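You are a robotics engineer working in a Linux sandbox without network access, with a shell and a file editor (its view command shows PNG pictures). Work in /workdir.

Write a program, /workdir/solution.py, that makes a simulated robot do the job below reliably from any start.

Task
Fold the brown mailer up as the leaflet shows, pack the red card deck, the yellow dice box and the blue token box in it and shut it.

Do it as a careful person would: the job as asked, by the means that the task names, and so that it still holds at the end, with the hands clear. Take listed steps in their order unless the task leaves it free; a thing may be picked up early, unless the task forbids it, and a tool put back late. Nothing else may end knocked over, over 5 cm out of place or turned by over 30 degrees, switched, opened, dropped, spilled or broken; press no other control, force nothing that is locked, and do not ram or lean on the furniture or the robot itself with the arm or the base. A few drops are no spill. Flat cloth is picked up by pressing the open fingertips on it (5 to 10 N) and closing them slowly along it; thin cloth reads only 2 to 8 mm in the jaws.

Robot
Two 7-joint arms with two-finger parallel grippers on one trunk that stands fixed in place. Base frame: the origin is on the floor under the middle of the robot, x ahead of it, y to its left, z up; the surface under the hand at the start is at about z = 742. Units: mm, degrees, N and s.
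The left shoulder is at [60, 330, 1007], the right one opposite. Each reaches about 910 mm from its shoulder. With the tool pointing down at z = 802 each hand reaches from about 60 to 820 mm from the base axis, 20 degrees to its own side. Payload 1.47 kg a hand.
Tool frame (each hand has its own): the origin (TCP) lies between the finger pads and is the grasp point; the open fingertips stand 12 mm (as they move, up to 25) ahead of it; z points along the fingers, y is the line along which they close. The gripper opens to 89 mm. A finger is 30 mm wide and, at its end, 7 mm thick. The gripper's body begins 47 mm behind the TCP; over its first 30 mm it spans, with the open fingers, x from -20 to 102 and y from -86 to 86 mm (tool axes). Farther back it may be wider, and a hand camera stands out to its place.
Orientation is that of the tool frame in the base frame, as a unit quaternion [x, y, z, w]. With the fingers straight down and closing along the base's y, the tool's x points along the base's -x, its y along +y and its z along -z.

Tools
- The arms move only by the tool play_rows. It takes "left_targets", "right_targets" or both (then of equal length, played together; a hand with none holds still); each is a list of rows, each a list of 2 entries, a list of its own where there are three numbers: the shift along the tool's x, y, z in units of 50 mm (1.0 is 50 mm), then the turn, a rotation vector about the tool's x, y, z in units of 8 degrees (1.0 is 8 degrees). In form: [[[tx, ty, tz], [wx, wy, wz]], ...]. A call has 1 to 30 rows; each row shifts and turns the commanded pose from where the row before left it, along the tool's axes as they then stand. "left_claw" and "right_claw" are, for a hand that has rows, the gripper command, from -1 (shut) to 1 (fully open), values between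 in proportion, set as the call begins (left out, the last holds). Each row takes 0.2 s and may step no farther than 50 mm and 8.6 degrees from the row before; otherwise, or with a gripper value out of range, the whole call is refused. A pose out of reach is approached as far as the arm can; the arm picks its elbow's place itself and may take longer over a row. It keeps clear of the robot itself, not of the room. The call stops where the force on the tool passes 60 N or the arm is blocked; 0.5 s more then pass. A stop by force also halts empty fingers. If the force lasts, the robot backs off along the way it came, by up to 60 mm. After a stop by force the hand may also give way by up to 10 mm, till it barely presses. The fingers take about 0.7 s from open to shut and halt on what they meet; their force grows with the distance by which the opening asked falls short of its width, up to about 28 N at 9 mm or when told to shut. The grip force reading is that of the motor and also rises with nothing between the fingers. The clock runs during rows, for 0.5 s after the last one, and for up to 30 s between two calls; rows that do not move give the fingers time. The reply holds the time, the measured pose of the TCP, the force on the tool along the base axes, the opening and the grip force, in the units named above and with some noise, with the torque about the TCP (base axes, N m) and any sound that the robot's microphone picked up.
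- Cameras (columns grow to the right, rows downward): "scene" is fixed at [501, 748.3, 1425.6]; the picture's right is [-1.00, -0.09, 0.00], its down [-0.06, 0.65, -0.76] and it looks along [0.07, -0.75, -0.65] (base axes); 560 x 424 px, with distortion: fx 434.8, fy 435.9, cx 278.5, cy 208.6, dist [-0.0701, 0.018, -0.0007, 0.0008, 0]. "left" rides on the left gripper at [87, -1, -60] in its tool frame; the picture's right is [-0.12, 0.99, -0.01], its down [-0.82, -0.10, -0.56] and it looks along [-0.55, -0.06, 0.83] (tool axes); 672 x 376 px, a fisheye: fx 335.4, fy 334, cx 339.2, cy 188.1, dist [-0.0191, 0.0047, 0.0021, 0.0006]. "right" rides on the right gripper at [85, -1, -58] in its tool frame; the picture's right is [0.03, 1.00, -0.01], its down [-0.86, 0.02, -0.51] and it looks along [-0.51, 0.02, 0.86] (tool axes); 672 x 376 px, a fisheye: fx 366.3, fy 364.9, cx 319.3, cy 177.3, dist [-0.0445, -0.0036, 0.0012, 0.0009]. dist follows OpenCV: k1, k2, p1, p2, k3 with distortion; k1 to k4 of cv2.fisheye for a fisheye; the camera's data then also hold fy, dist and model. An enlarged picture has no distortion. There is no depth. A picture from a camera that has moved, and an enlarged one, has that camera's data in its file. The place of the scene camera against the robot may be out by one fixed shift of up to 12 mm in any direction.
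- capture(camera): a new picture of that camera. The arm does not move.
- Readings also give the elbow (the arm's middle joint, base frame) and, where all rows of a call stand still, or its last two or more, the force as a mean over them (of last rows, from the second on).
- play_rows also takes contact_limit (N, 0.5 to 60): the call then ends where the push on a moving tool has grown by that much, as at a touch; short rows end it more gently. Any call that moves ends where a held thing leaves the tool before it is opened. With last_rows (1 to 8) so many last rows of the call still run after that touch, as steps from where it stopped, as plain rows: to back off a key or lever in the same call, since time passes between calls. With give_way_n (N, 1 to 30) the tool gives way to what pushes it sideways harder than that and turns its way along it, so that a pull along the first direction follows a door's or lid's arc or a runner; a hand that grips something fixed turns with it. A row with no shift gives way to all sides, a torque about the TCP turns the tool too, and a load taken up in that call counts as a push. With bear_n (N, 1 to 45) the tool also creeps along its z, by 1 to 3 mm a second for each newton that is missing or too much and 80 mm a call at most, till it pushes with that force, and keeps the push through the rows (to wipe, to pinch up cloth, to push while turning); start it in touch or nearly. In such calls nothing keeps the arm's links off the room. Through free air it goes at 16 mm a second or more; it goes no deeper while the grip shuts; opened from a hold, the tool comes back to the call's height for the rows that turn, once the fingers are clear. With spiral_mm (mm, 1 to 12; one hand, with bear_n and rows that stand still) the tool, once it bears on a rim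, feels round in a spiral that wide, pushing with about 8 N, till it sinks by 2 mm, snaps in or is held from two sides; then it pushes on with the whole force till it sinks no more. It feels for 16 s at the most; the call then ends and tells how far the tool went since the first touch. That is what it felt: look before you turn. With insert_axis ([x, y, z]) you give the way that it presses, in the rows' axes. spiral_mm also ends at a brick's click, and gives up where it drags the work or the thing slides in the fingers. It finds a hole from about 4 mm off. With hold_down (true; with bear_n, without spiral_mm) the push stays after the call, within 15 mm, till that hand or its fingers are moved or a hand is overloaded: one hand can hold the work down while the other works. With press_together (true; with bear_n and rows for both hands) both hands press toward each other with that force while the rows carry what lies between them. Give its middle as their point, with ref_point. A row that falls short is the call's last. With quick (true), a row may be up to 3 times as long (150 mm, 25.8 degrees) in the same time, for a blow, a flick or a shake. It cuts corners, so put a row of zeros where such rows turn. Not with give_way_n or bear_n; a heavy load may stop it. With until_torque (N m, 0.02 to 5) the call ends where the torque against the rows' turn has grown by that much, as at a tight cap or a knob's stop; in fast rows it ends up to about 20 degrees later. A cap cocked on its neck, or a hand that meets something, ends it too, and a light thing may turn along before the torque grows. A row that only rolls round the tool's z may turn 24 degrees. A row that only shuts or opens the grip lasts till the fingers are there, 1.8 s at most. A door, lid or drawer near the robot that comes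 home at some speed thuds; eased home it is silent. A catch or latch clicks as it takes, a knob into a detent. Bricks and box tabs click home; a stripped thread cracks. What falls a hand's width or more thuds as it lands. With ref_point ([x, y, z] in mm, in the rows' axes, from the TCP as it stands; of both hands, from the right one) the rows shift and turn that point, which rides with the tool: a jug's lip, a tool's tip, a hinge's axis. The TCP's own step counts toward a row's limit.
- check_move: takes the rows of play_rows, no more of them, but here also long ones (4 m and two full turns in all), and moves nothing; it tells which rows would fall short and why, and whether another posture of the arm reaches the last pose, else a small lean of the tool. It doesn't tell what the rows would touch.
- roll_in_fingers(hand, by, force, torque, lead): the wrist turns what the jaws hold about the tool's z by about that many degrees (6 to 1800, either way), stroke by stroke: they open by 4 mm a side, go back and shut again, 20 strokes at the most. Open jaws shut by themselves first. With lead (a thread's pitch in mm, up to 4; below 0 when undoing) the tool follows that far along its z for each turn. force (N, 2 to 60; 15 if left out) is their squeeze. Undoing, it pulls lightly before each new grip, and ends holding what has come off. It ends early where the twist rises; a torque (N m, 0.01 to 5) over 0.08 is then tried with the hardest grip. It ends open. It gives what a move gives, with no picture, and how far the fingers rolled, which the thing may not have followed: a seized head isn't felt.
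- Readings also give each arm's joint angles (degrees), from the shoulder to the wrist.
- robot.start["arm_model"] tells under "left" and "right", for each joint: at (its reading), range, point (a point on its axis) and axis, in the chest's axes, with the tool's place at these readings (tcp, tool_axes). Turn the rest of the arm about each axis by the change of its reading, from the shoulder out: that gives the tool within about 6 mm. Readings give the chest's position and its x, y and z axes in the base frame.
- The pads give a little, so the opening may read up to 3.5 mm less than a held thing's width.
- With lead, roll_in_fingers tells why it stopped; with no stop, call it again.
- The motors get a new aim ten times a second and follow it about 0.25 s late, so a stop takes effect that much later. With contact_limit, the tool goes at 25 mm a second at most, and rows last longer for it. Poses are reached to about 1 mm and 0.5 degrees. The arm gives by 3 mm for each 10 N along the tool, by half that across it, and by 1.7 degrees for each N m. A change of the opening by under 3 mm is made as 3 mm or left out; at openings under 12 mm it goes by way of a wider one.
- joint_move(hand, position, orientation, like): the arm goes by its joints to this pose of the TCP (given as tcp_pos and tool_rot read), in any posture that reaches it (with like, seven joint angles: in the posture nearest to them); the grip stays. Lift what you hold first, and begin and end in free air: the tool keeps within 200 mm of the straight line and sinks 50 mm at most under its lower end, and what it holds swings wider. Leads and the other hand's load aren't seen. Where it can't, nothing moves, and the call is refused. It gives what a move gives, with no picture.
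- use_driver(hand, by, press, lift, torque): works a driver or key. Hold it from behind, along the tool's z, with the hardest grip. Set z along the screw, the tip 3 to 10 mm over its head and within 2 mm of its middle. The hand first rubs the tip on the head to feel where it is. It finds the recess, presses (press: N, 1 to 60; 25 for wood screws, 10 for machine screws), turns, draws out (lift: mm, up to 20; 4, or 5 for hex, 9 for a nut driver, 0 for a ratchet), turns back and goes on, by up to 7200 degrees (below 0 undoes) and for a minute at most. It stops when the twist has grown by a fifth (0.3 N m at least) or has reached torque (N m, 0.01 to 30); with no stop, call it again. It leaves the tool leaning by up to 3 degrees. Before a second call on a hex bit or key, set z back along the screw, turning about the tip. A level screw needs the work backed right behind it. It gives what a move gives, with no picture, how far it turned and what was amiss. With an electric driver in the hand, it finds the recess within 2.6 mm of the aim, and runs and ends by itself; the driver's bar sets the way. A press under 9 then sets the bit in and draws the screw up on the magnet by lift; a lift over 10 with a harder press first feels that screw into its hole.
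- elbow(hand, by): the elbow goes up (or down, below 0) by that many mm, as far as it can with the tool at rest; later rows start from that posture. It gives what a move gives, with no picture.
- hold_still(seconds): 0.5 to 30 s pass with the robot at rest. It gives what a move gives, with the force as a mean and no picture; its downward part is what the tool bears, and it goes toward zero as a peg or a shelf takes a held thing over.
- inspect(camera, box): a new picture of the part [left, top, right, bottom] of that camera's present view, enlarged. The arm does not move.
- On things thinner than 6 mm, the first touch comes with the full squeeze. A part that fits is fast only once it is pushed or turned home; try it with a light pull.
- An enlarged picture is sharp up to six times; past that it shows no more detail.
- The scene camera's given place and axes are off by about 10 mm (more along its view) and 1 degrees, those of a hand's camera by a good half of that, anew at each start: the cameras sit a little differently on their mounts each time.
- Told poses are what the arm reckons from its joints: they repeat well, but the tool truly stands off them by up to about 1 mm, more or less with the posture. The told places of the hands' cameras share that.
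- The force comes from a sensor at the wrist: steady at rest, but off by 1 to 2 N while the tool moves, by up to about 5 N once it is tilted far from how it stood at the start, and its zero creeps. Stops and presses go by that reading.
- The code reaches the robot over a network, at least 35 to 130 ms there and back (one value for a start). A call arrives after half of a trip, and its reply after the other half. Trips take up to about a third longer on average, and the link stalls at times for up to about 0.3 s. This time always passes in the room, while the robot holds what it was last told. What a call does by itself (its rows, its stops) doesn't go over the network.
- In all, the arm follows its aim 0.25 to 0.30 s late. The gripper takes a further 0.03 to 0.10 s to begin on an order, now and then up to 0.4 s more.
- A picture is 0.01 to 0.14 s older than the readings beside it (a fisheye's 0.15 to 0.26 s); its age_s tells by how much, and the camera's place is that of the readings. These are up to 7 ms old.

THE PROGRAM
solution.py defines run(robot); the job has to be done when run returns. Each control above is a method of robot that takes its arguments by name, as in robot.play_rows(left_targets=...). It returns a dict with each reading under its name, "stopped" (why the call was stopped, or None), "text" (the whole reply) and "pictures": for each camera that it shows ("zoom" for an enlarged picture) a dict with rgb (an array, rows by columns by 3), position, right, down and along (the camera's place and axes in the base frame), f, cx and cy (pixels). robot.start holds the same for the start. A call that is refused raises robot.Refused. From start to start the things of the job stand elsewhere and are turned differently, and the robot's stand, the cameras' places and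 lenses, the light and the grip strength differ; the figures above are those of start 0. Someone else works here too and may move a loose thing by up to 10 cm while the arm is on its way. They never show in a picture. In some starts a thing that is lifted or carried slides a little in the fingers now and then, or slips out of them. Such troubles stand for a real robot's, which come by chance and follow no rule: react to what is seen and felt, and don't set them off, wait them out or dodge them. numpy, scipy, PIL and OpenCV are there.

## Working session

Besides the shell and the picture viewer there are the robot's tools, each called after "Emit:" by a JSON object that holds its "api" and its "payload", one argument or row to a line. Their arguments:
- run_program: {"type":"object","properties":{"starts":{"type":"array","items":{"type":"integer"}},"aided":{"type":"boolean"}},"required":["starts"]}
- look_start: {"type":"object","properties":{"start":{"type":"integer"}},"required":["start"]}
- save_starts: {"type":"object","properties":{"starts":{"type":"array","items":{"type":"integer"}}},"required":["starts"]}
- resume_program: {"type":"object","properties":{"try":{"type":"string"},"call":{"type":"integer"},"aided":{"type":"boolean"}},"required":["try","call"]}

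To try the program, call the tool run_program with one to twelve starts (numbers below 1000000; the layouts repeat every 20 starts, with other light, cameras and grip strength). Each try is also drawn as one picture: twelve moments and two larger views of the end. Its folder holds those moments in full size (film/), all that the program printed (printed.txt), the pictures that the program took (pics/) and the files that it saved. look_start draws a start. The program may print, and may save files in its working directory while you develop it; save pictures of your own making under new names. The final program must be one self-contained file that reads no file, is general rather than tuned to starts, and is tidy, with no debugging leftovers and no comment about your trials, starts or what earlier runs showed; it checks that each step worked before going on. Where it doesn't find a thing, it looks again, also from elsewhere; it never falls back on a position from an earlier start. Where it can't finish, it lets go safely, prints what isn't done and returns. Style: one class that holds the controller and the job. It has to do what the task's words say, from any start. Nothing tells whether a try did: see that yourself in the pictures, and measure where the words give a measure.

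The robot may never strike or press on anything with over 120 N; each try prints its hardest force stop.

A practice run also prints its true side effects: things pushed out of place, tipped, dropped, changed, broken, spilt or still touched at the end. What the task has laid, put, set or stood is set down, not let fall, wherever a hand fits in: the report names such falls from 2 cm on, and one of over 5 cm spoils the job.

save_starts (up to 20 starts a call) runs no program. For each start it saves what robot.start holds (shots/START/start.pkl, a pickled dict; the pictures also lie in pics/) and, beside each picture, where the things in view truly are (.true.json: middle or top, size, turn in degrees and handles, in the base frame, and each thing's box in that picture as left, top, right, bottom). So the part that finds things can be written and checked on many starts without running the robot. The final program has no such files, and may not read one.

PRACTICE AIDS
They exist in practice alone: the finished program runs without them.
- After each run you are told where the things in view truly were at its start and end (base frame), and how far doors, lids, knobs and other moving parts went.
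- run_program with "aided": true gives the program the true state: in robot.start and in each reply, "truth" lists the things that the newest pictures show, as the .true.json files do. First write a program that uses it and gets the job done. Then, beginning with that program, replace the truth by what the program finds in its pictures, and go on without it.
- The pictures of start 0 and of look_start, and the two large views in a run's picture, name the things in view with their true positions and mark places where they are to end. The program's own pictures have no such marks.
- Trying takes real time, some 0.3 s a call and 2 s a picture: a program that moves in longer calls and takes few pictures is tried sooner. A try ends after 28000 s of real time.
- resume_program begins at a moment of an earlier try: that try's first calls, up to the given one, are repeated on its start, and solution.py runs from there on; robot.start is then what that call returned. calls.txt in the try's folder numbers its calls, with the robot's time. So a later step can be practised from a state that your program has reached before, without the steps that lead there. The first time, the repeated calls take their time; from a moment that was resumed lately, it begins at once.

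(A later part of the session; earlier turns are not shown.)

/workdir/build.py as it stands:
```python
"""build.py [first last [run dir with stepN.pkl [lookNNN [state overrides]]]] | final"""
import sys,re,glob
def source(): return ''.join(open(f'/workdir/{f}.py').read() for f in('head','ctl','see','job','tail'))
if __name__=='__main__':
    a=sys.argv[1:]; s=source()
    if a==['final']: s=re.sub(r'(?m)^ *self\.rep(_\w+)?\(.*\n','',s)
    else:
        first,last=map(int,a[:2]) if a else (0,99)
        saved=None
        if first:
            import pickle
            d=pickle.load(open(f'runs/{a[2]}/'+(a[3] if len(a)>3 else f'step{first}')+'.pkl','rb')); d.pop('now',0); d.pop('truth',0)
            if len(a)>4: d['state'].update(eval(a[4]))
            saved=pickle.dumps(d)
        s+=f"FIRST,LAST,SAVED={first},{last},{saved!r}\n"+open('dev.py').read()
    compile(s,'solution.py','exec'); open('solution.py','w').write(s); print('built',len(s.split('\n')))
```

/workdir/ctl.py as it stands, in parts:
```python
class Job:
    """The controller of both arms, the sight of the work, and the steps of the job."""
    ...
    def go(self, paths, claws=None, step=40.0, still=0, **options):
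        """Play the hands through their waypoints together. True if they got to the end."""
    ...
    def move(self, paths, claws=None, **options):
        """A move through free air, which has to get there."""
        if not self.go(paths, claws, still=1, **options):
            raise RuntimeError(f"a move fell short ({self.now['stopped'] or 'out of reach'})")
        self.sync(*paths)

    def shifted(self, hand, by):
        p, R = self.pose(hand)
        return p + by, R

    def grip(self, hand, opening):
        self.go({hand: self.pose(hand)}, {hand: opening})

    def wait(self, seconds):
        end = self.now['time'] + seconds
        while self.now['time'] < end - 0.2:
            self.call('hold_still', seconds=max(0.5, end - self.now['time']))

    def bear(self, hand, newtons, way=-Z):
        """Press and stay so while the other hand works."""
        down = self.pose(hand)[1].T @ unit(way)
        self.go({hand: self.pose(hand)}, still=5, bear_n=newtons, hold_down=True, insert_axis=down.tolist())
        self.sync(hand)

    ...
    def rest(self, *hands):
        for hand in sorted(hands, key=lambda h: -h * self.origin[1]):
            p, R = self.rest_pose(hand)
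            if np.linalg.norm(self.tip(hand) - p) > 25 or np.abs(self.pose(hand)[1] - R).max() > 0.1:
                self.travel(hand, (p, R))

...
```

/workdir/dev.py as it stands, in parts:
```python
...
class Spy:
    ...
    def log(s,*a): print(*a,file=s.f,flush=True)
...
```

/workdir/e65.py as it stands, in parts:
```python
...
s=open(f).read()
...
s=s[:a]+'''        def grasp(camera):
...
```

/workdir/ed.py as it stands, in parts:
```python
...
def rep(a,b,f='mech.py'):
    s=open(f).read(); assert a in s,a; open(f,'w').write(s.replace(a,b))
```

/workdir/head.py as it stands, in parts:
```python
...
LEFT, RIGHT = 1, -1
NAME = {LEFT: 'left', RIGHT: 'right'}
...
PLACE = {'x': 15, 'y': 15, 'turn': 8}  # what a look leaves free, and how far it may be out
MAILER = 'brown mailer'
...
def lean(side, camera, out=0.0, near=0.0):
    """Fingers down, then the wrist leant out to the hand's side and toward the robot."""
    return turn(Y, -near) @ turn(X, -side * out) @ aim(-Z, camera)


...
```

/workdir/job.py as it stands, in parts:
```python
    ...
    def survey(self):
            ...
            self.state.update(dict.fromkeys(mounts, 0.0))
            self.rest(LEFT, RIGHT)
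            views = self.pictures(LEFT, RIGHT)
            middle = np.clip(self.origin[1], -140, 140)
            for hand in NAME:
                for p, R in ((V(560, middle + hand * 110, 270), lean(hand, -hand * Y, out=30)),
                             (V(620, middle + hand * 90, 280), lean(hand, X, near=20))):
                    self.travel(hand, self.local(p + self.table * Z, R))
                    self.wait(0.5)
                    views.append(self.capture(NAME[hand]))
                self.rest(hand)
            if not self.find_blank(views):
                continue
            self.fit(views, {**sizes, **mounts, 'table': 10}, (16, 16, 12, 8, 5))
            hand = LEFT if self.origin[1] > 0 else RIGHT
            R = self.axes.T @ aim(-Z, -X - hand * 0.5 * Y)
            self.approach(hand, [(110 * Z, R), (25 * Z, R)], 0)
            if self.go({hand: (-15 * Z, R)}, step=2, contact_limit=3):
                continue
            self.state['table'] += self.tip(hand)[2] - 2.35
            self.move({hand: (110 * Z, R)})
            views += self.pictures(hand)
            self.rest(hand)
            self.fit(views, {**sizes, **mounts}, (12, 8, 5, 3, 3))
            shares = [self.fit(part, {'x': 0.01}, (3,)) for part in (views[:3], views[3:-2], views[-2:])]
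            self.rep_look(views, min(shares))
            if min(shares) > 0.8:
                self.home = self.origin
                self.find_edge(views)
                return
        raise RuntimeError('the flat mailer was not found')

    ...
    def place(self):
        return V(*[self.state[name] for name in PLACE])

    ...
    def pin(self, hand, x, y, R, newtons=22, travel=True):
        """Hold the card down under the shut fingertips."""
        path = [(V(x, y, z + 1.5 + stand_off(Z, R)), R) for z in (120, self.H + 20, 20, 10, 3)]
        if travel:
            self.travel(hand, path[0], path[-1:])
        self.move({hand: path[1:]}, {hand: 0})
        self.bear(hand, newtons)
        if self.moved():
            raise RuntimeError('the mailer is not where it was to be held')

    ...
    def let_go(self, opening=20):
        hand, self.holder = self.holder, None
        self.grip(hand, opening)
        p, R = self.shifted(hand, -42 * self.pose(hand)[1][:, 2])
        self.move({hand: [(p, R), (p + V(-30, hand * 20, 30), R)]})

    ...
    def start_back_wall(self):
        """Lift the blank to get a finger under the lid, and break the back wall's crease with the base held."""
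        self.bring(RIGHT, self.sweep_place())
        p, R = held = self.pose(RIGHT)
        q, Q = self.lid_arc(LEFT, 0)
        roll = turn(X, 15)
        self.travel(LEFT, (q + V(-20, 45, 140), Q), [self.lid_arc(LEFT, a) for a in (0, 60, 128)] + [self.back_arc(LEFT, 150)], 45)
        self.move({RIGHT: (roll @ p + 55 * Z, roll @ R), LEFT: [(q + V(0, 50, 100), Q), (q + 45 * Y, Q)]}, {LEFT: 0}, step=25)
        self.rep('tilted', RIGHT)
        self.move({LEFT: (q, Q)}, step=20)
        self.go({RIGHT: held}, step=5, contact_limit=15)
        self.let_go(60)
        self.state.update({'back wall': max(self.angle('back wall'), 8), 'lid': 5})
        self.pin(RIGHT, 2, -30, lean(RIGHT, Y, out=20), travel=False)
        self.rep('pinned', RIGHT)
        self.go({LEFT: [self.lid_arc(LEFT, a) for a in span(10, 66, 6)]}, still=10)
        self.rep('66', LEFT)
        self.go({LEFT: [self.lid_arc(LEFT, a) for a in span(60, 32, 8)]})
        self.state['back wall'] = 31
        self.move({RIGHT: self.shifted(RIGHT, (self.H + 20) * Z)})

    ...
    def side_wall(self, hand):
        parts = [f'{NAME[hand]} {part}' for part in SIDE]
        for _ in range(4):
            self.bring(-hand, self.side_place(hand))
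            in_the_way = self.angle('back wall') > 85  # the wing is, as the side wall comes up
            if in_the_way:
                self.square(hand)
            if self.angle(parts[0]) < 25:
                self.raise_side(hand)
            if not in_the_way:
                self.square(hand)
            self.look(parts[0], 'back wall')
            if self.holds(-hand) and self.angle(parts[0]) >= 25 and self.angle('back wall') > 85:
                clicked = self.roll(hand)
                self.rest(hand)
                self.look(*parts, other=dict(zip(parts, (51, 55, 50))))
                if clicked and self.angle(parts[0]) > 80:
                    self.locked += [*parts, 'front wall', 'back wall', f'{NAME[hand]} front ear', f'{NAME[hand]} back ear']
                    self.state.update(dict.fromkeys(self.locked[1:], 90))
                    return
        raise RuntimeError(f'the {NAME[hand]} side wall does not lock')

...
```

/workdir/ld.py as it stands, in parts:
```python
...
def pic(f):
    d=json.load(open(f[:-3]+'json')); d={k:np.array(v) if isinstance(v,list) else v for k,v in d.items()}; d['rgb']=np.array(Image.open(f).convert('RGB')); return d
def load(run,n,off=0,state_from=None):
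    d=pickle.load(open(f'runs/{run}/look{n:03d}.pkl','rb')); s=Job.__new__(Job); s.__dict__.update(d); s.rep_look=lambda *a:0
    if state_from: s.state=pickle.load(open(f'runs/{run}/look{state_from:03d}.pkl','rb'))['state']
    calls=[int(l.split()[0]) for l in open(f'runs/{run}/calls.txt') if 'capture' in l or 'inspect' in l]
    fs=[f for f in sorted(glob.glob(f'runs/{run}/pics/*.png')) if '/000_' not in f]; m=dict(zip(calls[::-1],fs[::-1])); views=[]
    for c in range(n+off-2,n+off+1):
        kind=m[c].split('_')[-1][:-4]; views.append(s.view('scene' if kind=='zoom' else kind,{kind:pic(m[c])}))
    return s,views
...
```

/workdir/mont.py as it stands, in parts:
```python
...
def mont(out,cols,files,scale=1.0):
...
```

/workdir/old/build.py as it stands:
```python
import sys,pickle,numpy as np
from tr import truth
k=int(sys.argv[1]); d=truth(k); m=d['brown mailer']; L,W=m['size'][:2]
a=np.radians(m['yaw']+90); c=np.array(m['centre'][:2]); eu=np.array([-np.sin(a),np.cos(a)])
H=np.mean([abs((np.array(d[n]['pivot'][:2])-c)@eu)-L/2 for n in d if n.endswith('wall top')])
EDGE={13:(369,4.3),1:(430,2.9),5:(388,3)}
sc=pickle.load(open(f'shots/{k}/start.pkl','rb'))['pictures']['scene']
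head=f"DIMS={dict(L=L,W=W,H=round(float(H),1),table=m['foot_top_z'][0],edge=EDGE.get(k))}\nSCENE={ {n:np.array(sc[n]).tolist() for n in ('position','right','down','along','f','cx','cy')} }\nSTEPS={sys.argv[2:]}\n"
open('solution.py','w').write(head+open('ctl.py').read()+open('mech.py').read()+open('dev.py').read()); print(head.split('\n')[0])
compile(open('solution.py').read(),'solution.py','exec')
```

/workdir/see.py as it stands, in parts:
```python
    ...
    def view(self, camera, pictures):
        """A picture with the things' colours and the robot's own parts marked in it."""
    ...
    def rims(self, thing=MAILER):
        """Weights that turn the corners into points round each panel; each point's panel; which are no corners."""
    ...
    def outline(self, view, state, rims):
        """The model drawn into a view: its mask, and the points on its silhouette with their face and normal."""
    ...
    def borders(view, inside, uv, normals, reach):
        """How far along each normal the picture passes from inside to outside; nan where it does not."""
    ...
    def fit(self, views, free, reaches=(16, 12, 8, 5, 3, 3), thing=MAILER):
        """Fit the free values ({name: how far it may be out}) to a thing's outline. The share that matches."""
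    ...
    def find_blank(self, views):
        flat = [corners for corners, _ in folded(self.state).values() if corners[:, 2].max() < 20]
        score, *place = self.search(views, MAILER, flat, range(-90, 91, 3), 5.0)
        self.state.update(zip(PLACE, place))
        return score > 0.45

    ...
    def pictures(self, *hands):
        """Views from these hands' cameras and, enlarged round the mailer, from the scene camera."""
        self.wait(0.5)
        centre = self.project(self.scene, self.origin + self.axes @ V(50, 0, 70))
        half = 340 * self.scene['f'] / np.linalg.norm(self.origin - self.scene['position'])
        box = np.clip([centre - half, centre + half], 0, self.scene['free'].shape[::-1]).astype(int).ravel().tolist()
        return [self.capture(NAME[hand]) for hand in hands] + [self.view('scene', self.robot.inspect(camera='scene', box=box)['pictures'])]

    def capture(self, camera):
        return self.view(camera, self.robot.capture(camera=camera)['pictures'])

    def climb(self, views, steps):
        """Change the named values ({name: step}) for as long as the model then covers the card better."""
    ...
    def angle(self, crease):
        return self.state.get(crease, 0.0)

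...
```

```bash
cd /workdir && cat lg; cat ld.py; cat xb.py; cat mont.py; cut -c1-230 runs/064_start29/log.txt | sed -n '1,200p' | awk '/== 2/{p=1} p' | head -70
```

```text
#!/bin/sh
# lg run from to : compact log
sed -n "/== $2 /,/== $3 /p" runs/$1/log.txt | sed 's/  */ /g; s/\[ /[/g' | grep -v "left the tool\|^ [~^]\|File \"" 
import pickle,glob,json,build,time,sys
from PIL import Image
exec(build.source())
np.set_printoptions(precision=1,suppress=True,linewidth=200)
SH=lambda n:''.join(w[0] for w in n.split()).upper()
def pic(f):
    d=json.load(open(f[:-3]+'json')); d={k:np.array(v) if isinstance(v,list) else v for k,v in d.items()}; d['rgb']=np.array(Image.open(f).convert('RGB')); return d
def load(run,n,off=0,state_from=None):
    d=pickle.load(open(f'runs/{run}/look{n:03d}.pkl','rb')); s=Job.__new__(Job); s.__dict__.update(d); s.rep_look=lambda *a:0
    if state_from: s.state=pickle.load(open(f'runs/{run}/look{state_from:03d}.pkl','rb'))['state']
    calls=[int(l.split()[0]) for l in open(f'runs/{run}/calls.txt') if 'capture' in l or 'inspect' in l]
    fs=[f for f in sorted(glob.glob(f'runs/{run}/pics/*.png')) if '/000_' not in f]; m=dict(zip(calls[::-1],fs[::-1])); views=[]
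    for c in range(n+off-2,n+off+1):
        kind=m[c].split('_')[-1][:-4]; views.append(s.view('scene' if kind=='zoom' else kind,{kind:pic(m[c])}))
    return s,views
def show(s,share):
    F=s.truth; m=F.get('brown mailer')
    print(f"{share:.2f} {s.place()}",f"err{s.place()-V(*m['centre'][:2],m['yaw']+90)} t{m['tilt']}" if m else '',*[f"{SH(n)}={s.angle(n):.0f}"+(f"({F[n]['now']:.0f})" if n in F else '') for n in blank(1,1,1) if n in F and abs(F[n]['now']-s.angle(n))>4 or n=='base' and s.angle(n)])
"""xb.py rundir pkl expfile : resume experiment"""
import sys,pickle,build
d=pickle.load(open(f'runs/{sys.argv[1]}/{sys.argv[2]}.pkl','rb')); d.pop('now',0); d.pop('truth',0)
s=build.source()+f"FIRST,LAST,SAVED=0,0,{pickle.dumps(d)!r}\n"+open('dev.py').read()+open(sys.argv[3]).read()+'''
def run(robot):
    s=Dev(Spy(robot)); s.__dict__.update(pickle.loads(SAVED)); s.scene['free']=np.zeros((424,560))
    try: exp(s)
    except (RuntimeError,robot.Refused) as e: print('TROUBLE',e); s.rep(f'TROUBLE {e}',LEFT,RIGHT)
'''
compile(s,'s','exec'); open('solution.py','w').write(s); print('built')
import sys
from PIL import Image, ImageDraw
def mont(out,cols,files,scale=1.0):
    ims=[Image.open(f).convert('RGB') for f in files]
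    ims=[i.resize((int(i.width*scale),int(i.height*scale)),Image.LANCZOS) if scale!=1 else i for i in ims]
    w=max(i.width for i in ims);h=max(i.height for i in ims)
    rows=(len(ims)+cols-1)//cols
    im=Image.new('RGB',(w*cols,h*rows))
    d=ImageDraw.Draw(im)
    for k,i in enumerate(ims):
        im.paste(i,((k%cols)*w,(k//cols)*h))
        d.rectangle([(k%cols)*w,(k//cols)*h,(k%cols)*w+6*len(files[k].split('/')[-1]),(k//cols)*h+12],fill='black')
        d.text(((k%cols)*w+2,(k//cols)*h),files[k].split('/')[-1][:-4],fill='yellow')
    im.save(out)
if __name__=='__main__':
    mont(sys.argv[1],int(sys.argv[2]),sys.argv[4:],float(sys.argv[3]))
== 2 raising the back wall after call 85
[89 138s] LOOK 0.98 [462.8 -41.5   4. ] err[-0.2  0.5 -0. ] LFE=-36 RFE=-37
[90] items 0.00 red err[-0.7  2.9 -0.3 -6.6 -2.8] yel err[-0.1  1.2  0.3 -2.1 -1.3] blu err[-0.8  0.5  0.2 -5.8 -0.5]
[95 142s] LOOK 0.99 [462.8 -41.6   4. ] err[-0.2  0.4  0. ] LFE=-35 RFE=-36
[98 148s] pinched r:[-56.7 -41.9  52.2] f[-0.   0.6 -0.5] o3 LFE=-36 RFE=-36 M=[ 0.2 -0.4  1.3] -0 t0
[103 150s] LOOK 0.99 [449.8 -45.    7. ] err[-0.2 -0.  -0. ] LFE=-37 RFE=-38
[105 155s] tilted r:[-56.1 -54.9  94.2] f[ 0.1  1.4 -0.8] o3 FW=86 LFE=-36 RFE=-36 ROW=4 RWT=2 M=[ 0.2  0.  51.3] 0 t15
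[115 167s] LOOK 0.97 [437.7 -52.9   5.8] err[-0.3  0.1 -0.2] BW=6 L=6 LFE=-35 RFE=-38
[115 167s] pinned r:[ 16.8 -23.1   6.7] f[-5.9 -3.1 22.1] o0 BW=7 LFE=-36 L=5 RFE=-36 M=[ 0.3 -0.1  1.3] 0 t0
[116 172s] 66 l:[158.2  56.  194.2] f[ 0.9 -0.1  1.3] o0 BW=62 L=10 RFE=-36 TF=2 M=[3.4 0.6 1.3] -2 t0
[125 182s] LOOK 0.92 [438.1 -54.    4.3] err[-0.9  0.   0.3] BW=31 L=3 LFE=-36 RFE=-36
[126 187s] 128 l:[-73.3  55.2 180. ] f[0.4 0.  1.1] o0 LFE=-36 L=8 RFE=-36 TF=2 M=[ 0.9 -0.1  1.3] -0 t0
[128 191s] 150 l:[12.6 16.  44.1] f[ 6.   1.4 12.2] o0 r:[  22.6 -219.3    2. ] f[-4.1  0.3 22.2] o0 BW=138 LBE=-2 LFE=-36 L=2 RBE=-2 M=[-5.2 -0.6  1.3] 2 t0
[130 199s] far l:[ 7.3 15.2 33.9] f[ 7.   5.  30.2] o0 r:[  22.7 -219.3    2. ] f[-4.3  0.3 22.3] o0 BW=150 FW=77 LBE=-30 LFE=-36 RBE=-30 M=[-5.2 -0.6  1.3] 2 t0
[139 212s] LOOK 0.96 [428.5 -56.1   6.7] err[-0.5  0.9 -0.3] FW=76 BW=87 LFE=-37 LBE=-12 RFE=-36 RBE=-12
== 3 folding the left ears after call 139
[144 217s] LOOK 0.95 [428.8 -56.2   6.7] err[-0.2  0.8 -0.3] FW=76 BW=87 LFE=-39 LBE=-12 RFE=-36 RBE=-12
[147 222s] pinched r:[-55.9 -42.5  52.4] f[ 0.2  1.3 -0.6] o3 BW=83 LFE=-36 RBE=-13 RFE=-36 M=[ 0.1 -0.8  1.3] 0 t0
[152 225s] LOOK 0.96 [489.4 -80.7   0.3] err[0.4 0.3 0.3] BW=80 LFE=-35 LBE=-14 RFE=-34 RBE=-12
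[156 241s] far l:[40.4 66.  26.9] f[-0.5  1.   1.8] o0 BW=74 LBE=144 LFE=-36 RFE=-36 M=[ 0.6 -1.3  1.3] -0 t0
[162 260s] far l:[-32.2  66.6  27.9] f[0.7 0.6 1.2] o0 BW=74 LBE=84 LFE=155 RBE=-13 RFE=-36 M=[-0.4 -0.3  1.3] -0 t0
[169 267s] LOOK 0.98 [489.5 -80.6   0.3] err[-0.5  0.4  0.3] BW=75 LBE=88(84) RIW=-3(0) RFE=-35 RBE=-12
== 4 folding the right ears after call 169
[177 276s] LOOK 0.97 [488.9 -80.8   0.3] err[-1.1  0.2  0.3] BW=75 LBE=86 RFE=-37 RBE=-12
[180 282s] pinched l:[-56.3  42.3  52.4] f[0.1 0.2 0.9] o3 BW=74 LBE=84 RFE=-36 M=[ 0.1 -0.2  1.3] -0 t0
[185 285s] LOOK 0.98 [489.4  23.9  -0.1] err[-0.6 -0.1 -0.1] BW=75 LBE=86 RFE=-36 RBE=-12
[189 302s] far r:[ 39.8 -65.8  27.2] f[-1.1  2.4 -1. ] o0 BW=74 LBE=84 RBE=144 RFE=-36 M=[0.6 1.1 1.3] 0 t1
[195 321s] far r:[-32.4 -66.   26.6] f[ 0.6  2.1 -0.8] o0 BW=74 LBE=84 RBE=84 RFE=156 M=[-0.4  0.1  1.3] 0 t0
[202 328s] LOOK 0.99 [489.2  24.6  -0.1] err[-0.8  0.6 -0.1] BW=75 LBE=87(84) RFE=88(91) RBE=88(84)
== 5 rolling the right side wall after call 202
[206 337s] down r:[  -5.4 -244.5   14.3] f[-0.3  1.5 -1.3] o0 l:[-54.5  42.   53.6] f[0.2 0.7 0.8] o3 BW=73 LBE=84 RIW=5 ROW=9 RWT=5 M=[ 1.8 -0.6  1.3] 0 t0
[207 340s] 85 r:[  -8.1 -114.   137. ] f[ 0.1 -0.6 -0.1] o0 BW=73 LBE=84 RBE=87 RIW=6 ROW=83 RWT=7 M=[ 1.8 -0.6  1.3] 0 t0
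[213 352s] squared r:[  58.3 -114.2  138.5] f[ 0.6  3.  -1.4] o3 LBE=84 L=-3 RBE=87 RLW=-5 M=[-0.2 -0.6  1.3] 0 t0
[215 354s] left r:[  28.2 -189.1  228.9] f[-0.1  3.1 -1.3] o24 BW=86 LBE=84 M=[ 0.8 -0.6  1.3] 0 t0
[219 356s] LOOK 0.95 [489.6  26.3  -0.1] err[-0.4  2.3 -0.1] BW=83(86) L=3(-1) LLW=4 LBE=87(84) ROW=37 RFE=88(91)
[223 362s] squared r:[  59.2 -114.5  138.2] f[ 0.6  3.  -1.4] o3 LBE=84 L=-2 RBE=86 RLW=-5 ROW=37 M=[ 0.4 -2.3  1.3] 0 t0
[225 365s] left r:[  28.  -189.2  227.4] f[-0.6  2.8 -1.4] o24 BW=86 LBE=84 M=[ 0.4 -2.3  1.3] 0 t0
[229 366s] LOOK 0.94 [489.8  25.9  -0.1] err[-0.2  1.9 -0.1] BW=83(86) L=3(-1) LLW=4(1) LBE=87(84) ROW=37 RFE=88(91)
[233 373s] squared r:[  58.9 -114.6  138.1] f[ 0.5  3.  -1.4] o3 LBE=84 L=-2 RBE=86 RLW=-5 ROW=37 M=[ 0.2 -1.9  1.3] 0 t0
[235 376s] left r:[  28.8 -188.8  228.1] f[-0.5  2.9 -1.5] o24 BW=86 LBE=84 M=[ 0.2 -1.9  1.3] 0 t0
[239 377s] LOOK 0.94 [489.8  26.1  -0.1] err[-0.2  2.1 -0.1] BW=83(86) L=3(-1) LLW=4(1) LBE=87(84) ROW=36 RWT=3 RFE=88(91) RBE=87
[243 383s] squared r:[  59.  -115.1  137.2] f[ 0.6  2.9 -1.4] o3 LBE=84 L=-2 RBE=86 RLW=-5 ROW=37 M=[-0.8 -2.1  1.3] 0 t0
[245 386s] left r:[  28.8 -189.   227.1] f[-0.3  2.8 -1.5] o24 BW=86 LBE=84 M=[ 0.2 -2.1  1.3] 0 t0
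[249 387s] LOOK 0.93 [489.9  26.   -0.1] err[-0.1  2.  -0.1] BW=83(86) L=3(-1) LLW=4(1) LBE=87(84) ROW=36 RWT=3 RFE=88(91) RBE=87
e 1518, in attempt
    return step()
  File "solution.py", line 1495, in <lambda>
    yield f'rolling the {NAME[hand]} side wall', lambda: self.side_wall(hand)
                                                         ~~~~~~~~~~~~~~^^^^^^
  File "solution.py", line 1241, in side_wall
    raise RuntimeError(f'the {NAME[hand]} side wall does not lock')
RuntimeError: the right side wall does not lock

[249 387s] RETRY l:[-55.5  40.5  52.8] f[0.2 0.4 0.2] o3 r:[  28.8 -188.8  227.1] f[-0.4  2.8 -1.5] o24 BW=86 LBE=84 M=[ 0.1 -2.   1.3] 0 t0
[-52.   35.4  72.2 143.8 -16.   16.5 -60.7] [ -55.1   21.    51.1  118.4   52.8   74.1 -125.1]
[261 406s] LOOK 0.98 [490.2  25.    0. ] err[-0.8  1.   0. ] BW=84 L=2(-1) LLW=4(1) LBE=86 ROW=36 RWT=3 RFE=88(91) RBE=88(84)
[266 410s] LOOK 0.97 [490.   25.4   0. ] err[-1.   1.4  0. ] BW=83(86) L=3(-1) LLW=4(1) LBE=88(84) ROW=36 RWT=3 RFE=88(91)
[269 415s] pinched l:[-56.3  42.2  52.9] f[0.2 0.5 0.3] o3 BW=86 LBE=84 RBE=84 M=[-0.  -1.4  1.3] -0 t0
[274 417s] LOOK 0.97 [489.6  24.3   0.2] err[-0.4  1.3  0.2] BW=84 L=2(-1) LLW=4(1) LBE=87(84) ROW=36 RWT=3 RFE=88(91) RBE=88(84)
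[278 425s] squared r:[  58.8 -114.3  138.4] f[ 0.8  2.3 -1.3] o3 LBE=84 L=-2 RBE=86 RLW=-5 M=[-0.6 -1.3  1.3] -0 t0
[280 428s] left r:[  28.8 -188.1  228.2] f[-0.3  2.8 -1.3] o24 BW=86 LBE=84 M=[ 0.4 -1.3  1.3] -0 t0
[284 429s] LOOK 0.96 [489.5  24.6  -0.1] err[-0.5  1.6 -0.1] BW=83(86) L=3(-1) LLW=3 LBE=87(84) ROW=36 RWT=3 RFE=88(91)
[288 436s] squared r:[  58.4 -114.2  138. ] f[ 0.5  3.  -1.3] o3 LBE=84 L=-2 RBE=86 RLW=-5 M=[-0.5 -1.6  1.3] 0 t0
[290 439s] left r:[  27.8 -188.   228.3] f[-0.3  2.8 -1.3] o24 BW=86 LBE=84 M=[ 0.5 -1.6  1.3] 0 t0
[294 440s] LOOK 0.96 [489.5  24.8  -0.1] err[-0.5  1.8 -0.1] BW=83(86) L=3(-1) LLW=3 LBE=88(84) ROW=35 RWT=3 RFE=88(91) RBE=87
[298 447s] squared r:[  58.9 -113.7  138.4] f[ 0.4  3.3 -1.5] o3 LBE=84 L=-2 RBE=86 RLW=-5 M=[-0.5 -2.8  1.3] 0 t0
[300 450s] left r:[  28.4 -189.   227.5] f[-0.5  3.1 -1.4] o24 BW=86 LBE=84 M=[ 0.5 -1.8  1.3] 0 t0
[304 451s] LOOK 0.95 [489.4  24.4  -0.1] err[-0.6  1.4 -0.1] BW=83(86) L=3(-1) LLW=3 LBE=87(84) ROW=36 RWT=4 RFE=87(91) RBE=87
[308 457s] squared r:[  58.8 -113.2  137.9] f[ 0.4  3.  -1.4] o3 LBE=84 L=-2 RBE=86 RLW=-5 M=[-0.4 -1.4  1.3] 0 t0
[310 460s] left r:[  27.1 -187.9  227.8] f[-0.1  3.  -1.6] o24 BW=86 LBE=84 M=[ 0.6 -1.4  1.3] 0 t0
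```

```bash
cd /workdir && ls runs/064_start33/pics | head -14; python3 mont.py m.png 3 0.7 $(ls runs/064_start33/pics/*.png | sed -n '4,12p'); grep -h -B1 "pinned" runs/06[14]_start*/log.txt | grep pinned | cut -c1-100
```

```text
000_left.json
000_left.png
000_right.json
000_right.png
000_scene.json
000_scene.png
007_left.json
007_left.png
008_right.json
008_right.png
009_zoom.json
009_zoom.png
012_left.json
012_left.png
[100 150s] pinned r:[  7.7 -30.    7.4] f[-5.9 -5.2 22.4] o0 BW=9 FW=94 LFE=-44 L=6 RFE=-44 M=[ 0.2 
[128 180s] pinned r:[  6.3 -25.8   6.6] f[-7.  -4.8 22.4] o0 BW=8 FW=94 LFE=-43 L=6 RFE=-44 M=[0.6 0
[156 214s] pinned r:[ 14.1 -24.9   6.8] f[-6.  -3.  21.4] o0 BW=6 FW=94 LFE=-43 L=5 RFE=-43 M=[ 0.2 
[185 255s] pinned r:[ 14.9 -25.9   7. ] f[-5.5 -2.9 22. ] o0 BW=7 FW=94 LFE=-43 L=6 RFE=-43 M=[-0.1 
[101 146s] pinned r:[ 16.3 -24.9   6.8] f[-4.2 -2.3 21.1] o0 BW=7 LFE=-36 L=5 RFE=-36 M=[ 1.8 -0.3  
[156 222s] pinned r:[ 12.  -22.5   7.1] f[-7.  -2.6 21.6] o0 BW=7 FW=94 LFE=-44 L=5 RFE=-44 M=[-1.3 
[114 162s] pinned r:[ 10.7 -24.    6.9] f[-4.4 -6.4 21.9] o0 BW=7 FW=94 LFE=-43 L=6 RFE=-43 M=[0.2 0
[101 149s] pinned r:[  5.9 -28.2   6.9] f[-6.4 -7.7 22.2] o0 BW=11 FW=93 LLW=3 L=8 RFE=-43 M=[-0.3  
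[166 230s] pinned r:[  6.6 -27.3   6.5] f[-6.5 -4.3 21.3] o0 BW=8 FW=94 LFE=-43 L=6 RFE=-43 M=[1.5 0
[142 196s] pinned r:[  8.9 -26.4   6.7] f[-5.1 -6.6 21.6] o0 BW=7 FW=94 LFE=-43 L=6 RFE=-43 M=[-0.9 
[115 167s] pinned r:[ 18.8 -22.6   5.9] f[-4.6 -3.5 22.9] o0 BW=7 FW=94 LFE=-43 L=6 RFE=-43 M=[1.9 0
[114 167s] pinned r:[ 13.9 -23.7   7.2] f[-4.2 -2.9 22.1] o0 BW=7 FW=94 LFE=-43 L=5 RFE=-43 M=[0.4 1
[115 167s] pinned r:[ 16.8 -23.1   6.7] f[-5.9 -3.1 22.1] o0 BW=7 LFE=-36 L=5 RFE=-36 M=[ 0.3 -0.1  
[100 147s] pinned r:[  8.9 -26.5   6.9] f[-6.1 -4.  21.8] o0 BW=8 FW=94 LFE=-44 L=6 RFE=-44 M=[ 0.7 
[129 197s] pinned r:[ 15.2 -21.5   6.6] f[-6.1 -4.  22.1] o0 BW=7 FW=94 LFE=-44 L=5 RFE=-44 M=[0.7 0
[143 206s] pinned r:[  7.1 -28.5   6.8] f[-6.9 -4.8 21.5] o0 BW=8 FW=94 L=6 RFE=-43 M=[0.4 0.2 1.1] 
[142 198s] pinned r:[ 13.5 -23.4   6.8] f[-7.8 -5.9 22.2] o0 BW=7 FW=94 LFE=-43 L=5 RFE=-43 M=[0.4 2
[115 162s] pinned r:[ 16.  -22.3   7.3] f[-3.9 -3.4 22.2] o0 BW=7 LFE=-36 L=6 RFE=-36 M=[0.9 1.  1.3
[128 186s] pinned r:[ 14.2 -21.6   6.9] f[-6.4 -2.8 22.1] o0 BW=6 FW=94 LFE=-43 L=5 RFE=-43 M=[-0.4 
```

View /workdir/m.png

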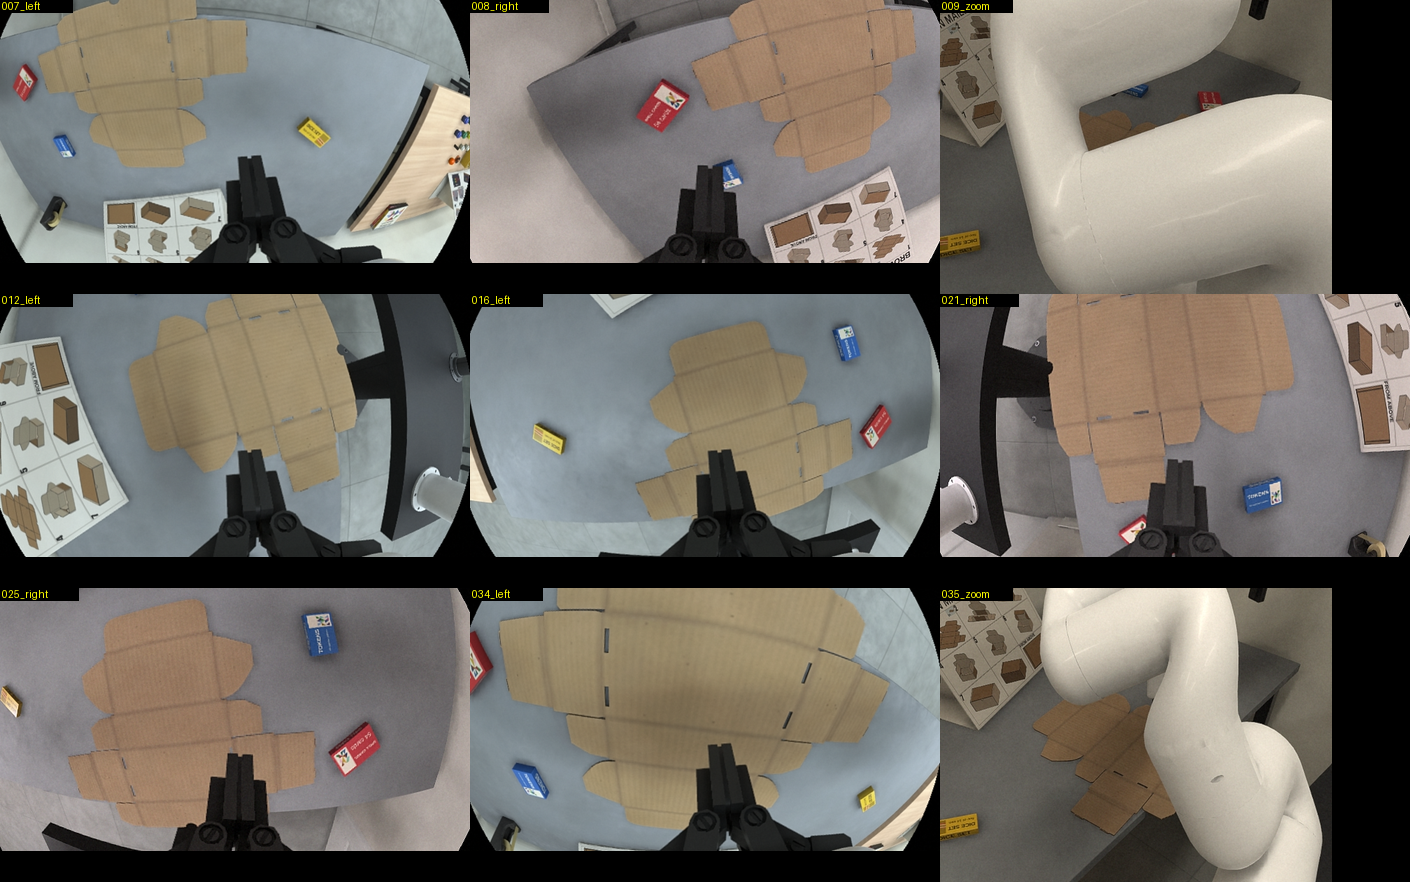

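```bash
cd /workdir && cat > t64.py <<'E'
from ld import *
run='064_start33'
d=pickle.load(open(f'runs/{run}/look029.pkl','rb')); s=Job.__new__(Job); s.__dict__.update(d)
print(s.grey, {k:round(v,1) for k,v in s.state.items() if k[1:]==('halo',) or isinstance(k,str)})
s.balls=lambda h:np.zeros((0,4))
fs=sorted(glob.glob(f'runs/{run}/pics/*.png'))[3:12]
ims=[]
for f in fs:
    kind=f.split('_')[-1][:-4]; v=s.view('scene' if kind=='zoom' else kind,{kind:pic(f)})
    mask,pts,faces,uv,n=s.outline(v,s.state,s.rims())
    miss=s.borders(v,v[MAILER],uv,n,3)
    r=-np.diff(np.log(v['smooth']))-s.grey[kind]; m=cv2.erode(mask,np.ones((9,9)))>0
    hue=np.degrees(np.arctan2(r[...,1],r[...,0]))[m]; st=np.hypot(r[...,1],r[...,0])[m]
    print(f[-13:],len(pts),np.mean(np.abs(np.nan_to_num(miss,nan=9))<2.5).round(2),np.percentile(hue,[10,50,90]),100*np.percentile(st,[10,50,90]))
    im=v['rgb'].copy(); im[v[MAILER]>0]=im[v[MAILER]>0]//2+np.uint8([0,100,0])
    for p,x in zip(uv,miss): cv2.circle(im,(int(p[0]),int(p[1])),1,(255,0,0) if not abs(x)<2.5 else (0,0,255),-1)
    Image.fromarray(im).save(f'v/{f[-13:].split("/")[-1]}'); ims.append(f'v/{f[-13:].split("/")[-1]}')
import mont; mont.mont('m.png',3,ims,0.7)
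E
python3 t64.py
```

```text
{'scene': array([0. , 0.1], dtype=float32), 'left': array([-0.1, -0. ], dtype=float32), 'right': array([ 0., -0.], dtype=float32), 'zoom': array([0. , 0.1], dtype=float32)} {'x': np.float64(457.3), 'y': np.float64(4.5), 'turn': np.float64(12.2), 'table': np.float64(733.5), 'L': np.float64(216.3), 'W': np.float64(115.1), 'H': np.float64(66.8), ('scene', 'halo'): np.float64(-0.1), ('left', 'halo'): np.float64(0.2), ('right', 'halo'): np.float64(0.3)}
/007_left.png 198 1.0 [55.8 57.  58.4] [31.1 32.4 33.6]
008_right.png 184 1.0 [49.5 51.9 54.2] [26.2 27.3 28.3]
/009_zoom.png 223 0.01 [-156.   -49.6  157.7] [0.2 0.6 1.1]
/012_left.png 184 0.96 [55.3 56.7 58.1] [31.  32.4 33.9]
/016_left.png 223 0.91 [54.8 57.  58.7] [ 9.5 32.8 34. ]
021_right.png 145 0.93 [48.5 51.3 53.8] [26.4 27.5 28.6]
025_right.png 218 0.95 [47.9 51.3 54.3] [23.5 27.5 28.6]
/034_left.png 182 0.92 [53.8 56.5 58.4] [30.9 33.  34.6]
/035_zoom.png 225 0.04 [ 5.8 51.  84.7] [ 0.6 23.9 30.4]
```

View /workdir/m.png

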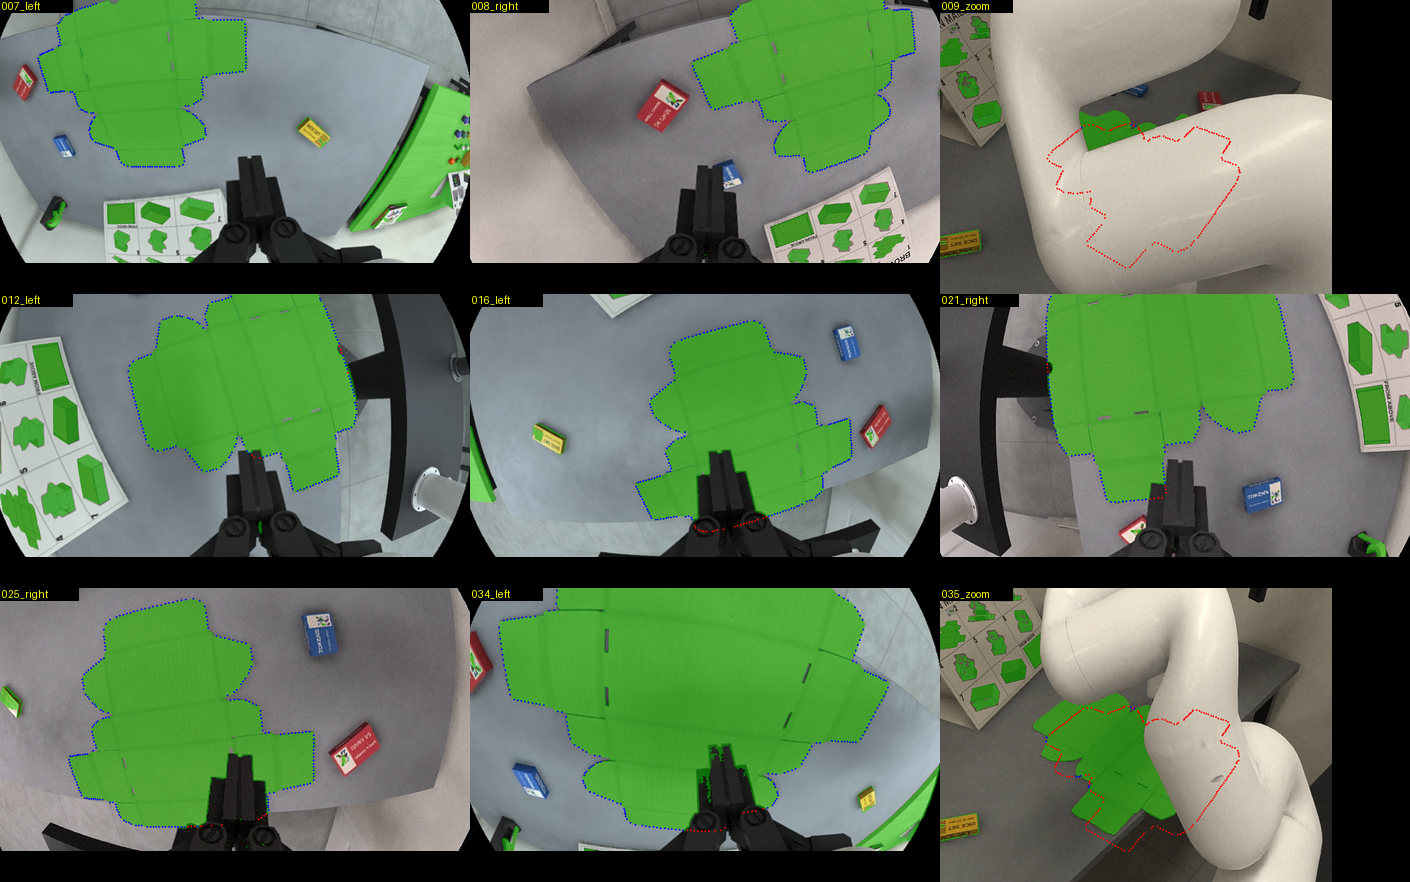

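```bash
cd /workdir && cat ed.py && cat > e68.py <<'E'
from ed import *
rep("""                    self.wait(0.5)
                    views.append(self.capture(NAME[hand]))
                self.rest(hand)
            if not self.find_blank(views):
                continue
            self.fit(views, {**sizes, **mounts, 'table': 10}, (16, 16, 12, 8, 5))
""","""                    views += self.pictures(hand)
                self.rest(hand)
            close = [view for view in views if view['camera'] != 'scene']
            if not self.find_blank(close):
                continue
            self.fit(close, {**sizes, **mounts, 'table': 10}, (16, 16, 12, 8, 5))
""",'job.py')
rep("""            self.fit(views, {**sizes, **mounts}, (12, 8, 5, 3, 3))
""","""            self.climb([view for view in views if view['camera'] == 'scene'], {('scene', 3): 0.5, ('scene', 4): 0.5})
            self.fit(views, {**sizes, **mounts}, (12, 12, 8, 5, 3, 3))
""",'job.py')
rep("self.angle(parts[0]) >= 25 and self.angle('back wall') > 85:","self.angle(parts[0]) >= 25 and self.angle('back wall') > 80:",'job.py')
rep("""        self.move({LEFT: (q, Q)}, step=20)
        self.go({RIGHT: held}, step=5, contact_limit=15)
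        self.let_go(60)
""","""        self.move({LEFT: (q, Q)}, step=20)
        self.go({RIGHT: held}, step=5, contact_limit=15)
        self.rep('down', RIGHT, LEFT)
        self.let_go(60)
        self.rep('free', RIGHT, LEFT)
""",'job.py')
rep("""        self.grip(hand, opening)
        p, R = self.shifted(hand, -42""","""        self.grip(hand, opening)
        self.rep('opened', hand)
        p, R = self.shifted(hand, -42""",'job.py')
rep("""        self.move({hand: path[1:]}, {hand: 0})
        self.bear(hand, newtons)
""","""        self.move({hand: path[1:]}, {hand: 0})
        self.rep('over', hand)
        self.bear(hand, newtons)
""",'job.py')
E
python3 e68.py && python3 build.py 2 2 064_start32 look089
```

```text
"""ed.sub(file, name, text): replace method(s) by name; text may hold several methods"""
import re
def put(text,f='mech.py'):
    s=open(f).read()
    for m in re.split(r'(?m)^(?=    def )',text.strip('\n')+'\n'):
        if not m.strip(): continue
        n=re.match(r'    def (\w+)',m)[1]; m=m.rstrip('\n')+'\n\n'
        k=re.search(r'(?ms)^    def '+n+r'\(.*?(?=^    def |^    # ----|\Z)',s)
        s=s[:k.start()]+m+s[k.end():] if k else s+m
    open(f,'w').write(s)
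def rep(a,b,f='mech.py'):
    s=open(f).read(); assert a in s,a; open(f,'w').write(s.replace(a,b))
built 1599
```

Emit:
{"api": "resume_program", "payload": {
  "try": "064_start32",
  "call": 89,
  "aided": true
}}

```text
start 32: the program ran to its end; ended at 371 s after 167 calls; force stops 0; side effects: order hangs over the edge; picture: runs/065_start32/film.png
truly, at the start (base frame, mm): brown mailer middle [555.0, -46.0, 748.0], turned -107.0 degrees; red card deck middle [728.0, -399.0, 754.0], turned -27.0 degrees; brown mailer inside top [558.0, -47.0, 749.0], turned -107.0 degrees; yellow dice box middle [525.0, 363.0, 754.0], turned -9.0 degrees; blue token box middle [638.0, -293.0, 754.0], turned -155.0 degrees; brown mailer left front ear middle [505.0, 96.0, 748.0], turned to -0.0 degrees (shut 90.0, open 0.0); brown mailer right inner wall middle [494.0, -246.0, 748.0], turned to 0.0 degrees (shut 90.0, open 0.0); brown mailer front wall middle [469.0, -20.0, 748.0], turned to 0.0 degrees (shut 90.0, open 0.0); brown mailer right wall top middle [505.0, -211.0, 748.0], turned to 0.0 degrees (shut 90.0, open 0.0); brown mailer right front ear middle [435.0, -137.0, 748.0], turned to -0.0 degrees (shut 90.0, open 0.0); brown mailer right outer wall middle [516.0, -175.0, 748.0], turned to -0.0 degrees (shut 90.0, open 0.0); brown mailer left outer wall middle [594.0, 83.0, 748.0], turned to -0.0 degrees (shut 90.0, open 0.0); brown mailer left wall top middle [604.0, 119.0, 748.0], turned to 0.0 degrees (shut 90.0, open 0.0); brown mailer right back ear middle [604.0, -188.0, 748.0], turned to 0.0 degrees (shut 90.0, open 0.0); brown mailer left inner wall middle [615.0, 154.0, 748.0], turned to 0.0 degrees (shut 90.0, open 0.0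); brown mailer left back ear middle [674.0, 45.0, 748.0], turned to 0.0 degrees (shut 90.0, open 0.0)
truly, at the end (base frame, mm): brown mailer middle [420.0, -55.0, 748.0], turned -85.0 degrees; red card deck middle [728.0, -399.0, 754.0], turned -27.0 degrees; brown mailer inside top [423.0, -55.0, 749.0], turned -85.0 degrees; yellow dice box middle [525.0, 363.0, 754.0], turned -9.0 degrees; blue token box middle [638.0, -293.0, 754.0], turned -155.0 degrees; brown mailer left lid wing middle [473.0, 64.0, 869.0], turned to 1.1 degrees (shut 90.0, open 0.0); brown mailer right lid wing middle [492.0, -164.0, 869.0], turned to 1.1 degrees (shut 90.0, open 0.0); brown mailer tuck flap middle [487.0, -50.0, 953.0], turned to 1.1 degrees (shut 90.0, open 0.0); brown mailer lid middle [483.0, -50.0, 869.0], turned to 1.4 degrees (shut 90.0, open 0.0); brown mailer right front ear middle [355.0, -176.0, 779.0], turned to -43.4 degrees (shut 90.0, open 0.0); brown mailer left back ear middle [471.0, 71.0, 780.0], turned to -8.7 degrees (shut 90.0, open 0.0); brown mailer right back ear middle [491.0, -171.0, 780.0], turned to -8.7 degrees (shut 90.0, open 0.0); brown mailer left front ear middle [336.0, 53.0, 779.0], turned to -43.4 degrees (shut 90.0, open 0.0); brown mailer left inner wall middle [403.0, 154.0, 748.0], turned to -0.0 degrees (shut 90.0, open 0.0); brown mailer right inner wall middle [437.0, -264.0, 748.0], turned to 0.1 degrees (shut 90.0, open 0.0); brown mailer right wall top middle [434.0, -227.0, 748.0], turned to -0.1 degrees (shut 90.0, open 0.0)
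truly, parts that move: brown mailer left front ear turns from 90 (shut) to 0 (open) degrees: -0 at the start, -78.9 to -0 on the way, -43.4 at the end; brown mailer right inner wall turns from 90 (shut) to 0 (open) degrees: 0 at the start, 0 to 1.8 on the way, 0.1 at the end; brown mailer front wall turns from 90 (shut) to 0 (open) degrees: 0 at the start, 0 to 161.8 on the way, 86.4 at the end; brown mailer right wall top turns from 90 (shut) to 0 (open) degrees: 0 at the start, -0.2 to 2.1 on the way, -0.1 at the end; brown mailer right front ear turns from 90 (shut) to 0 (open) degrees: -0 at the start, -78.9 to -0 on the way, -43.4 at the end; brown mailer right outer wall turns from 90 (shut) to 0 (open) degrees: -0 at the start, -0 to 4.5 on the way, 0 at the end; brown mailer left outer wall turns from 90 (shut) to 0 (open) degrees: -0 at the start, -0 to 0.4 on the way, 0 at the end; brown mailer left wall top turns from 90 (shut) to 0 (open) degrees: 0 at the start, 0 to 0 on the way, 0 at the end
cpu 11
```

```bash
cd /workdir && cut -c1-230 runs/065_start32/log.txt | head -14
```

```text
== 2 raising the back wall after call 0
[4 138s] LOOK 0.99 [449.5 -45.1   5.2] err[-0.5 -0.1  0.2] LFE=-43 RFE=-43
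[5] items 0.00 red err[-0.  -3.7 -0.5 -1.9 -4.7] yel err[-1.  -2.1 -0.7 -2.9 -2.4] blu err[  4.1  13.2 -82.2   2.1  -1.1]
[7 144s] tilted r:[-54.9 -56.4  88.3] f[-0.4  0.6 -0.7] o3 FW=86 LFE=-44 RFE=-44 RIW=2 ROW=4 RWT=2 M=[ 0.6  1.1 52.5] -0 t16
[9 148s] down r:[-54.6 -45.7  47. ] f[-1.3 -0.7 -0.8] o3 l:[265.9  62.2  17.1] f[0.6 1.  0.2] o0 FW=102 LFE=-44 LLW=2 RFE=-44 M=[-0.5  0.2 12.5] -0 t12
[10 150s] opened r:[-55.3 -45.7  47. ] f[-0.6 -0.1 -0.5] o60 FW=94 LFE=-44 RFE=-44 M=[-13.8  -2.7   5.5] -1 t7
[11 151s] free r:[-84.7 -79.  117.1] f[-0.2  0.6 -0.6] o60 l:[265.9  61.9  17. ] f[-0.5  0.2 -0.3] o0 FW=94 RFE=-44 M=[-14.9  -3.6   5.5] -1 t6
[12 154s] over r:[  1.9 -30.    9.6] f[-0.  -0.2  1. ] o0 BW=5 FW=94 L=4 RFE=-44 M=[-17.   -4.4   2.5] -1 t2
[17 156s] LOOK 0.83 [434.3 -50.6   3.3] err[-0.7 -0.6  0.3] FW=96 BW=7 L=5 LFE=-43 RFE=-45
   self.start_back_wall()
    ~~~~~~~~~~~~~~~~~~~~^^
  File "solution.py", line 1044, in start_back_wall
    self.pin(RIGHT, 2, -30, lean(RIGHT, Y, out=20), travel=False)
    ~~~~~~~~^^^^^^^^^^^^^^^^^^^^^^^^^^^^^^^^^^^^^^^^^^^^^^^^^^^^^
```

```bash
cd /workdir && cat > e69.py <<'E'
from ed import *
rep("""        self.rep('down', RIGHT, LEFT)
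        self.let_go(60)
        self.rep('free', RIGHT, LEFT)
        self.state.update({'back wall': max(self.angle('back wall'), 8), 'lid': 5})
        self.pin(RIGHT, 2, -30, lean(RIGHT, Y, out=20), travel=False)
""","""        self.let_go(60)
        self.state.update({'back wall': max(self.angle('back wall'), 8), 'lid': 5})
        self.state.update(zip(PLACE, self.place() - (12, 5, 0)))  # once free, the blank slips a little down the finger
        self.pin(RIGHT, 14, -25, lean(RIGHT, Y, out=20), travel=False)
""",'job.py')
rep("        self.rep('opened', hand)\n","",'job.py')
rep("        self.rep('over', hand)\n","",'job.py')
E
python3 e69.py && python3 build.py && (OMP_NUM_THREADS=1 timeout 400 python3 mock.py "range(12,14)" 2 2>&1 | tail -8 | cut -c1-200)
```

```text
built 1596
356 front_wall.approach LJ4 -1  n=1 [13]
356 front_wall.approach Ltab -5  n=2 [12, 13]
358 front_wall.go Ltab -5  n=2 [12, 13]
388 start_back_wall.move stray -10  n=1 [13]
390 start_back_wall.move stray -4  n=1 [13]
```

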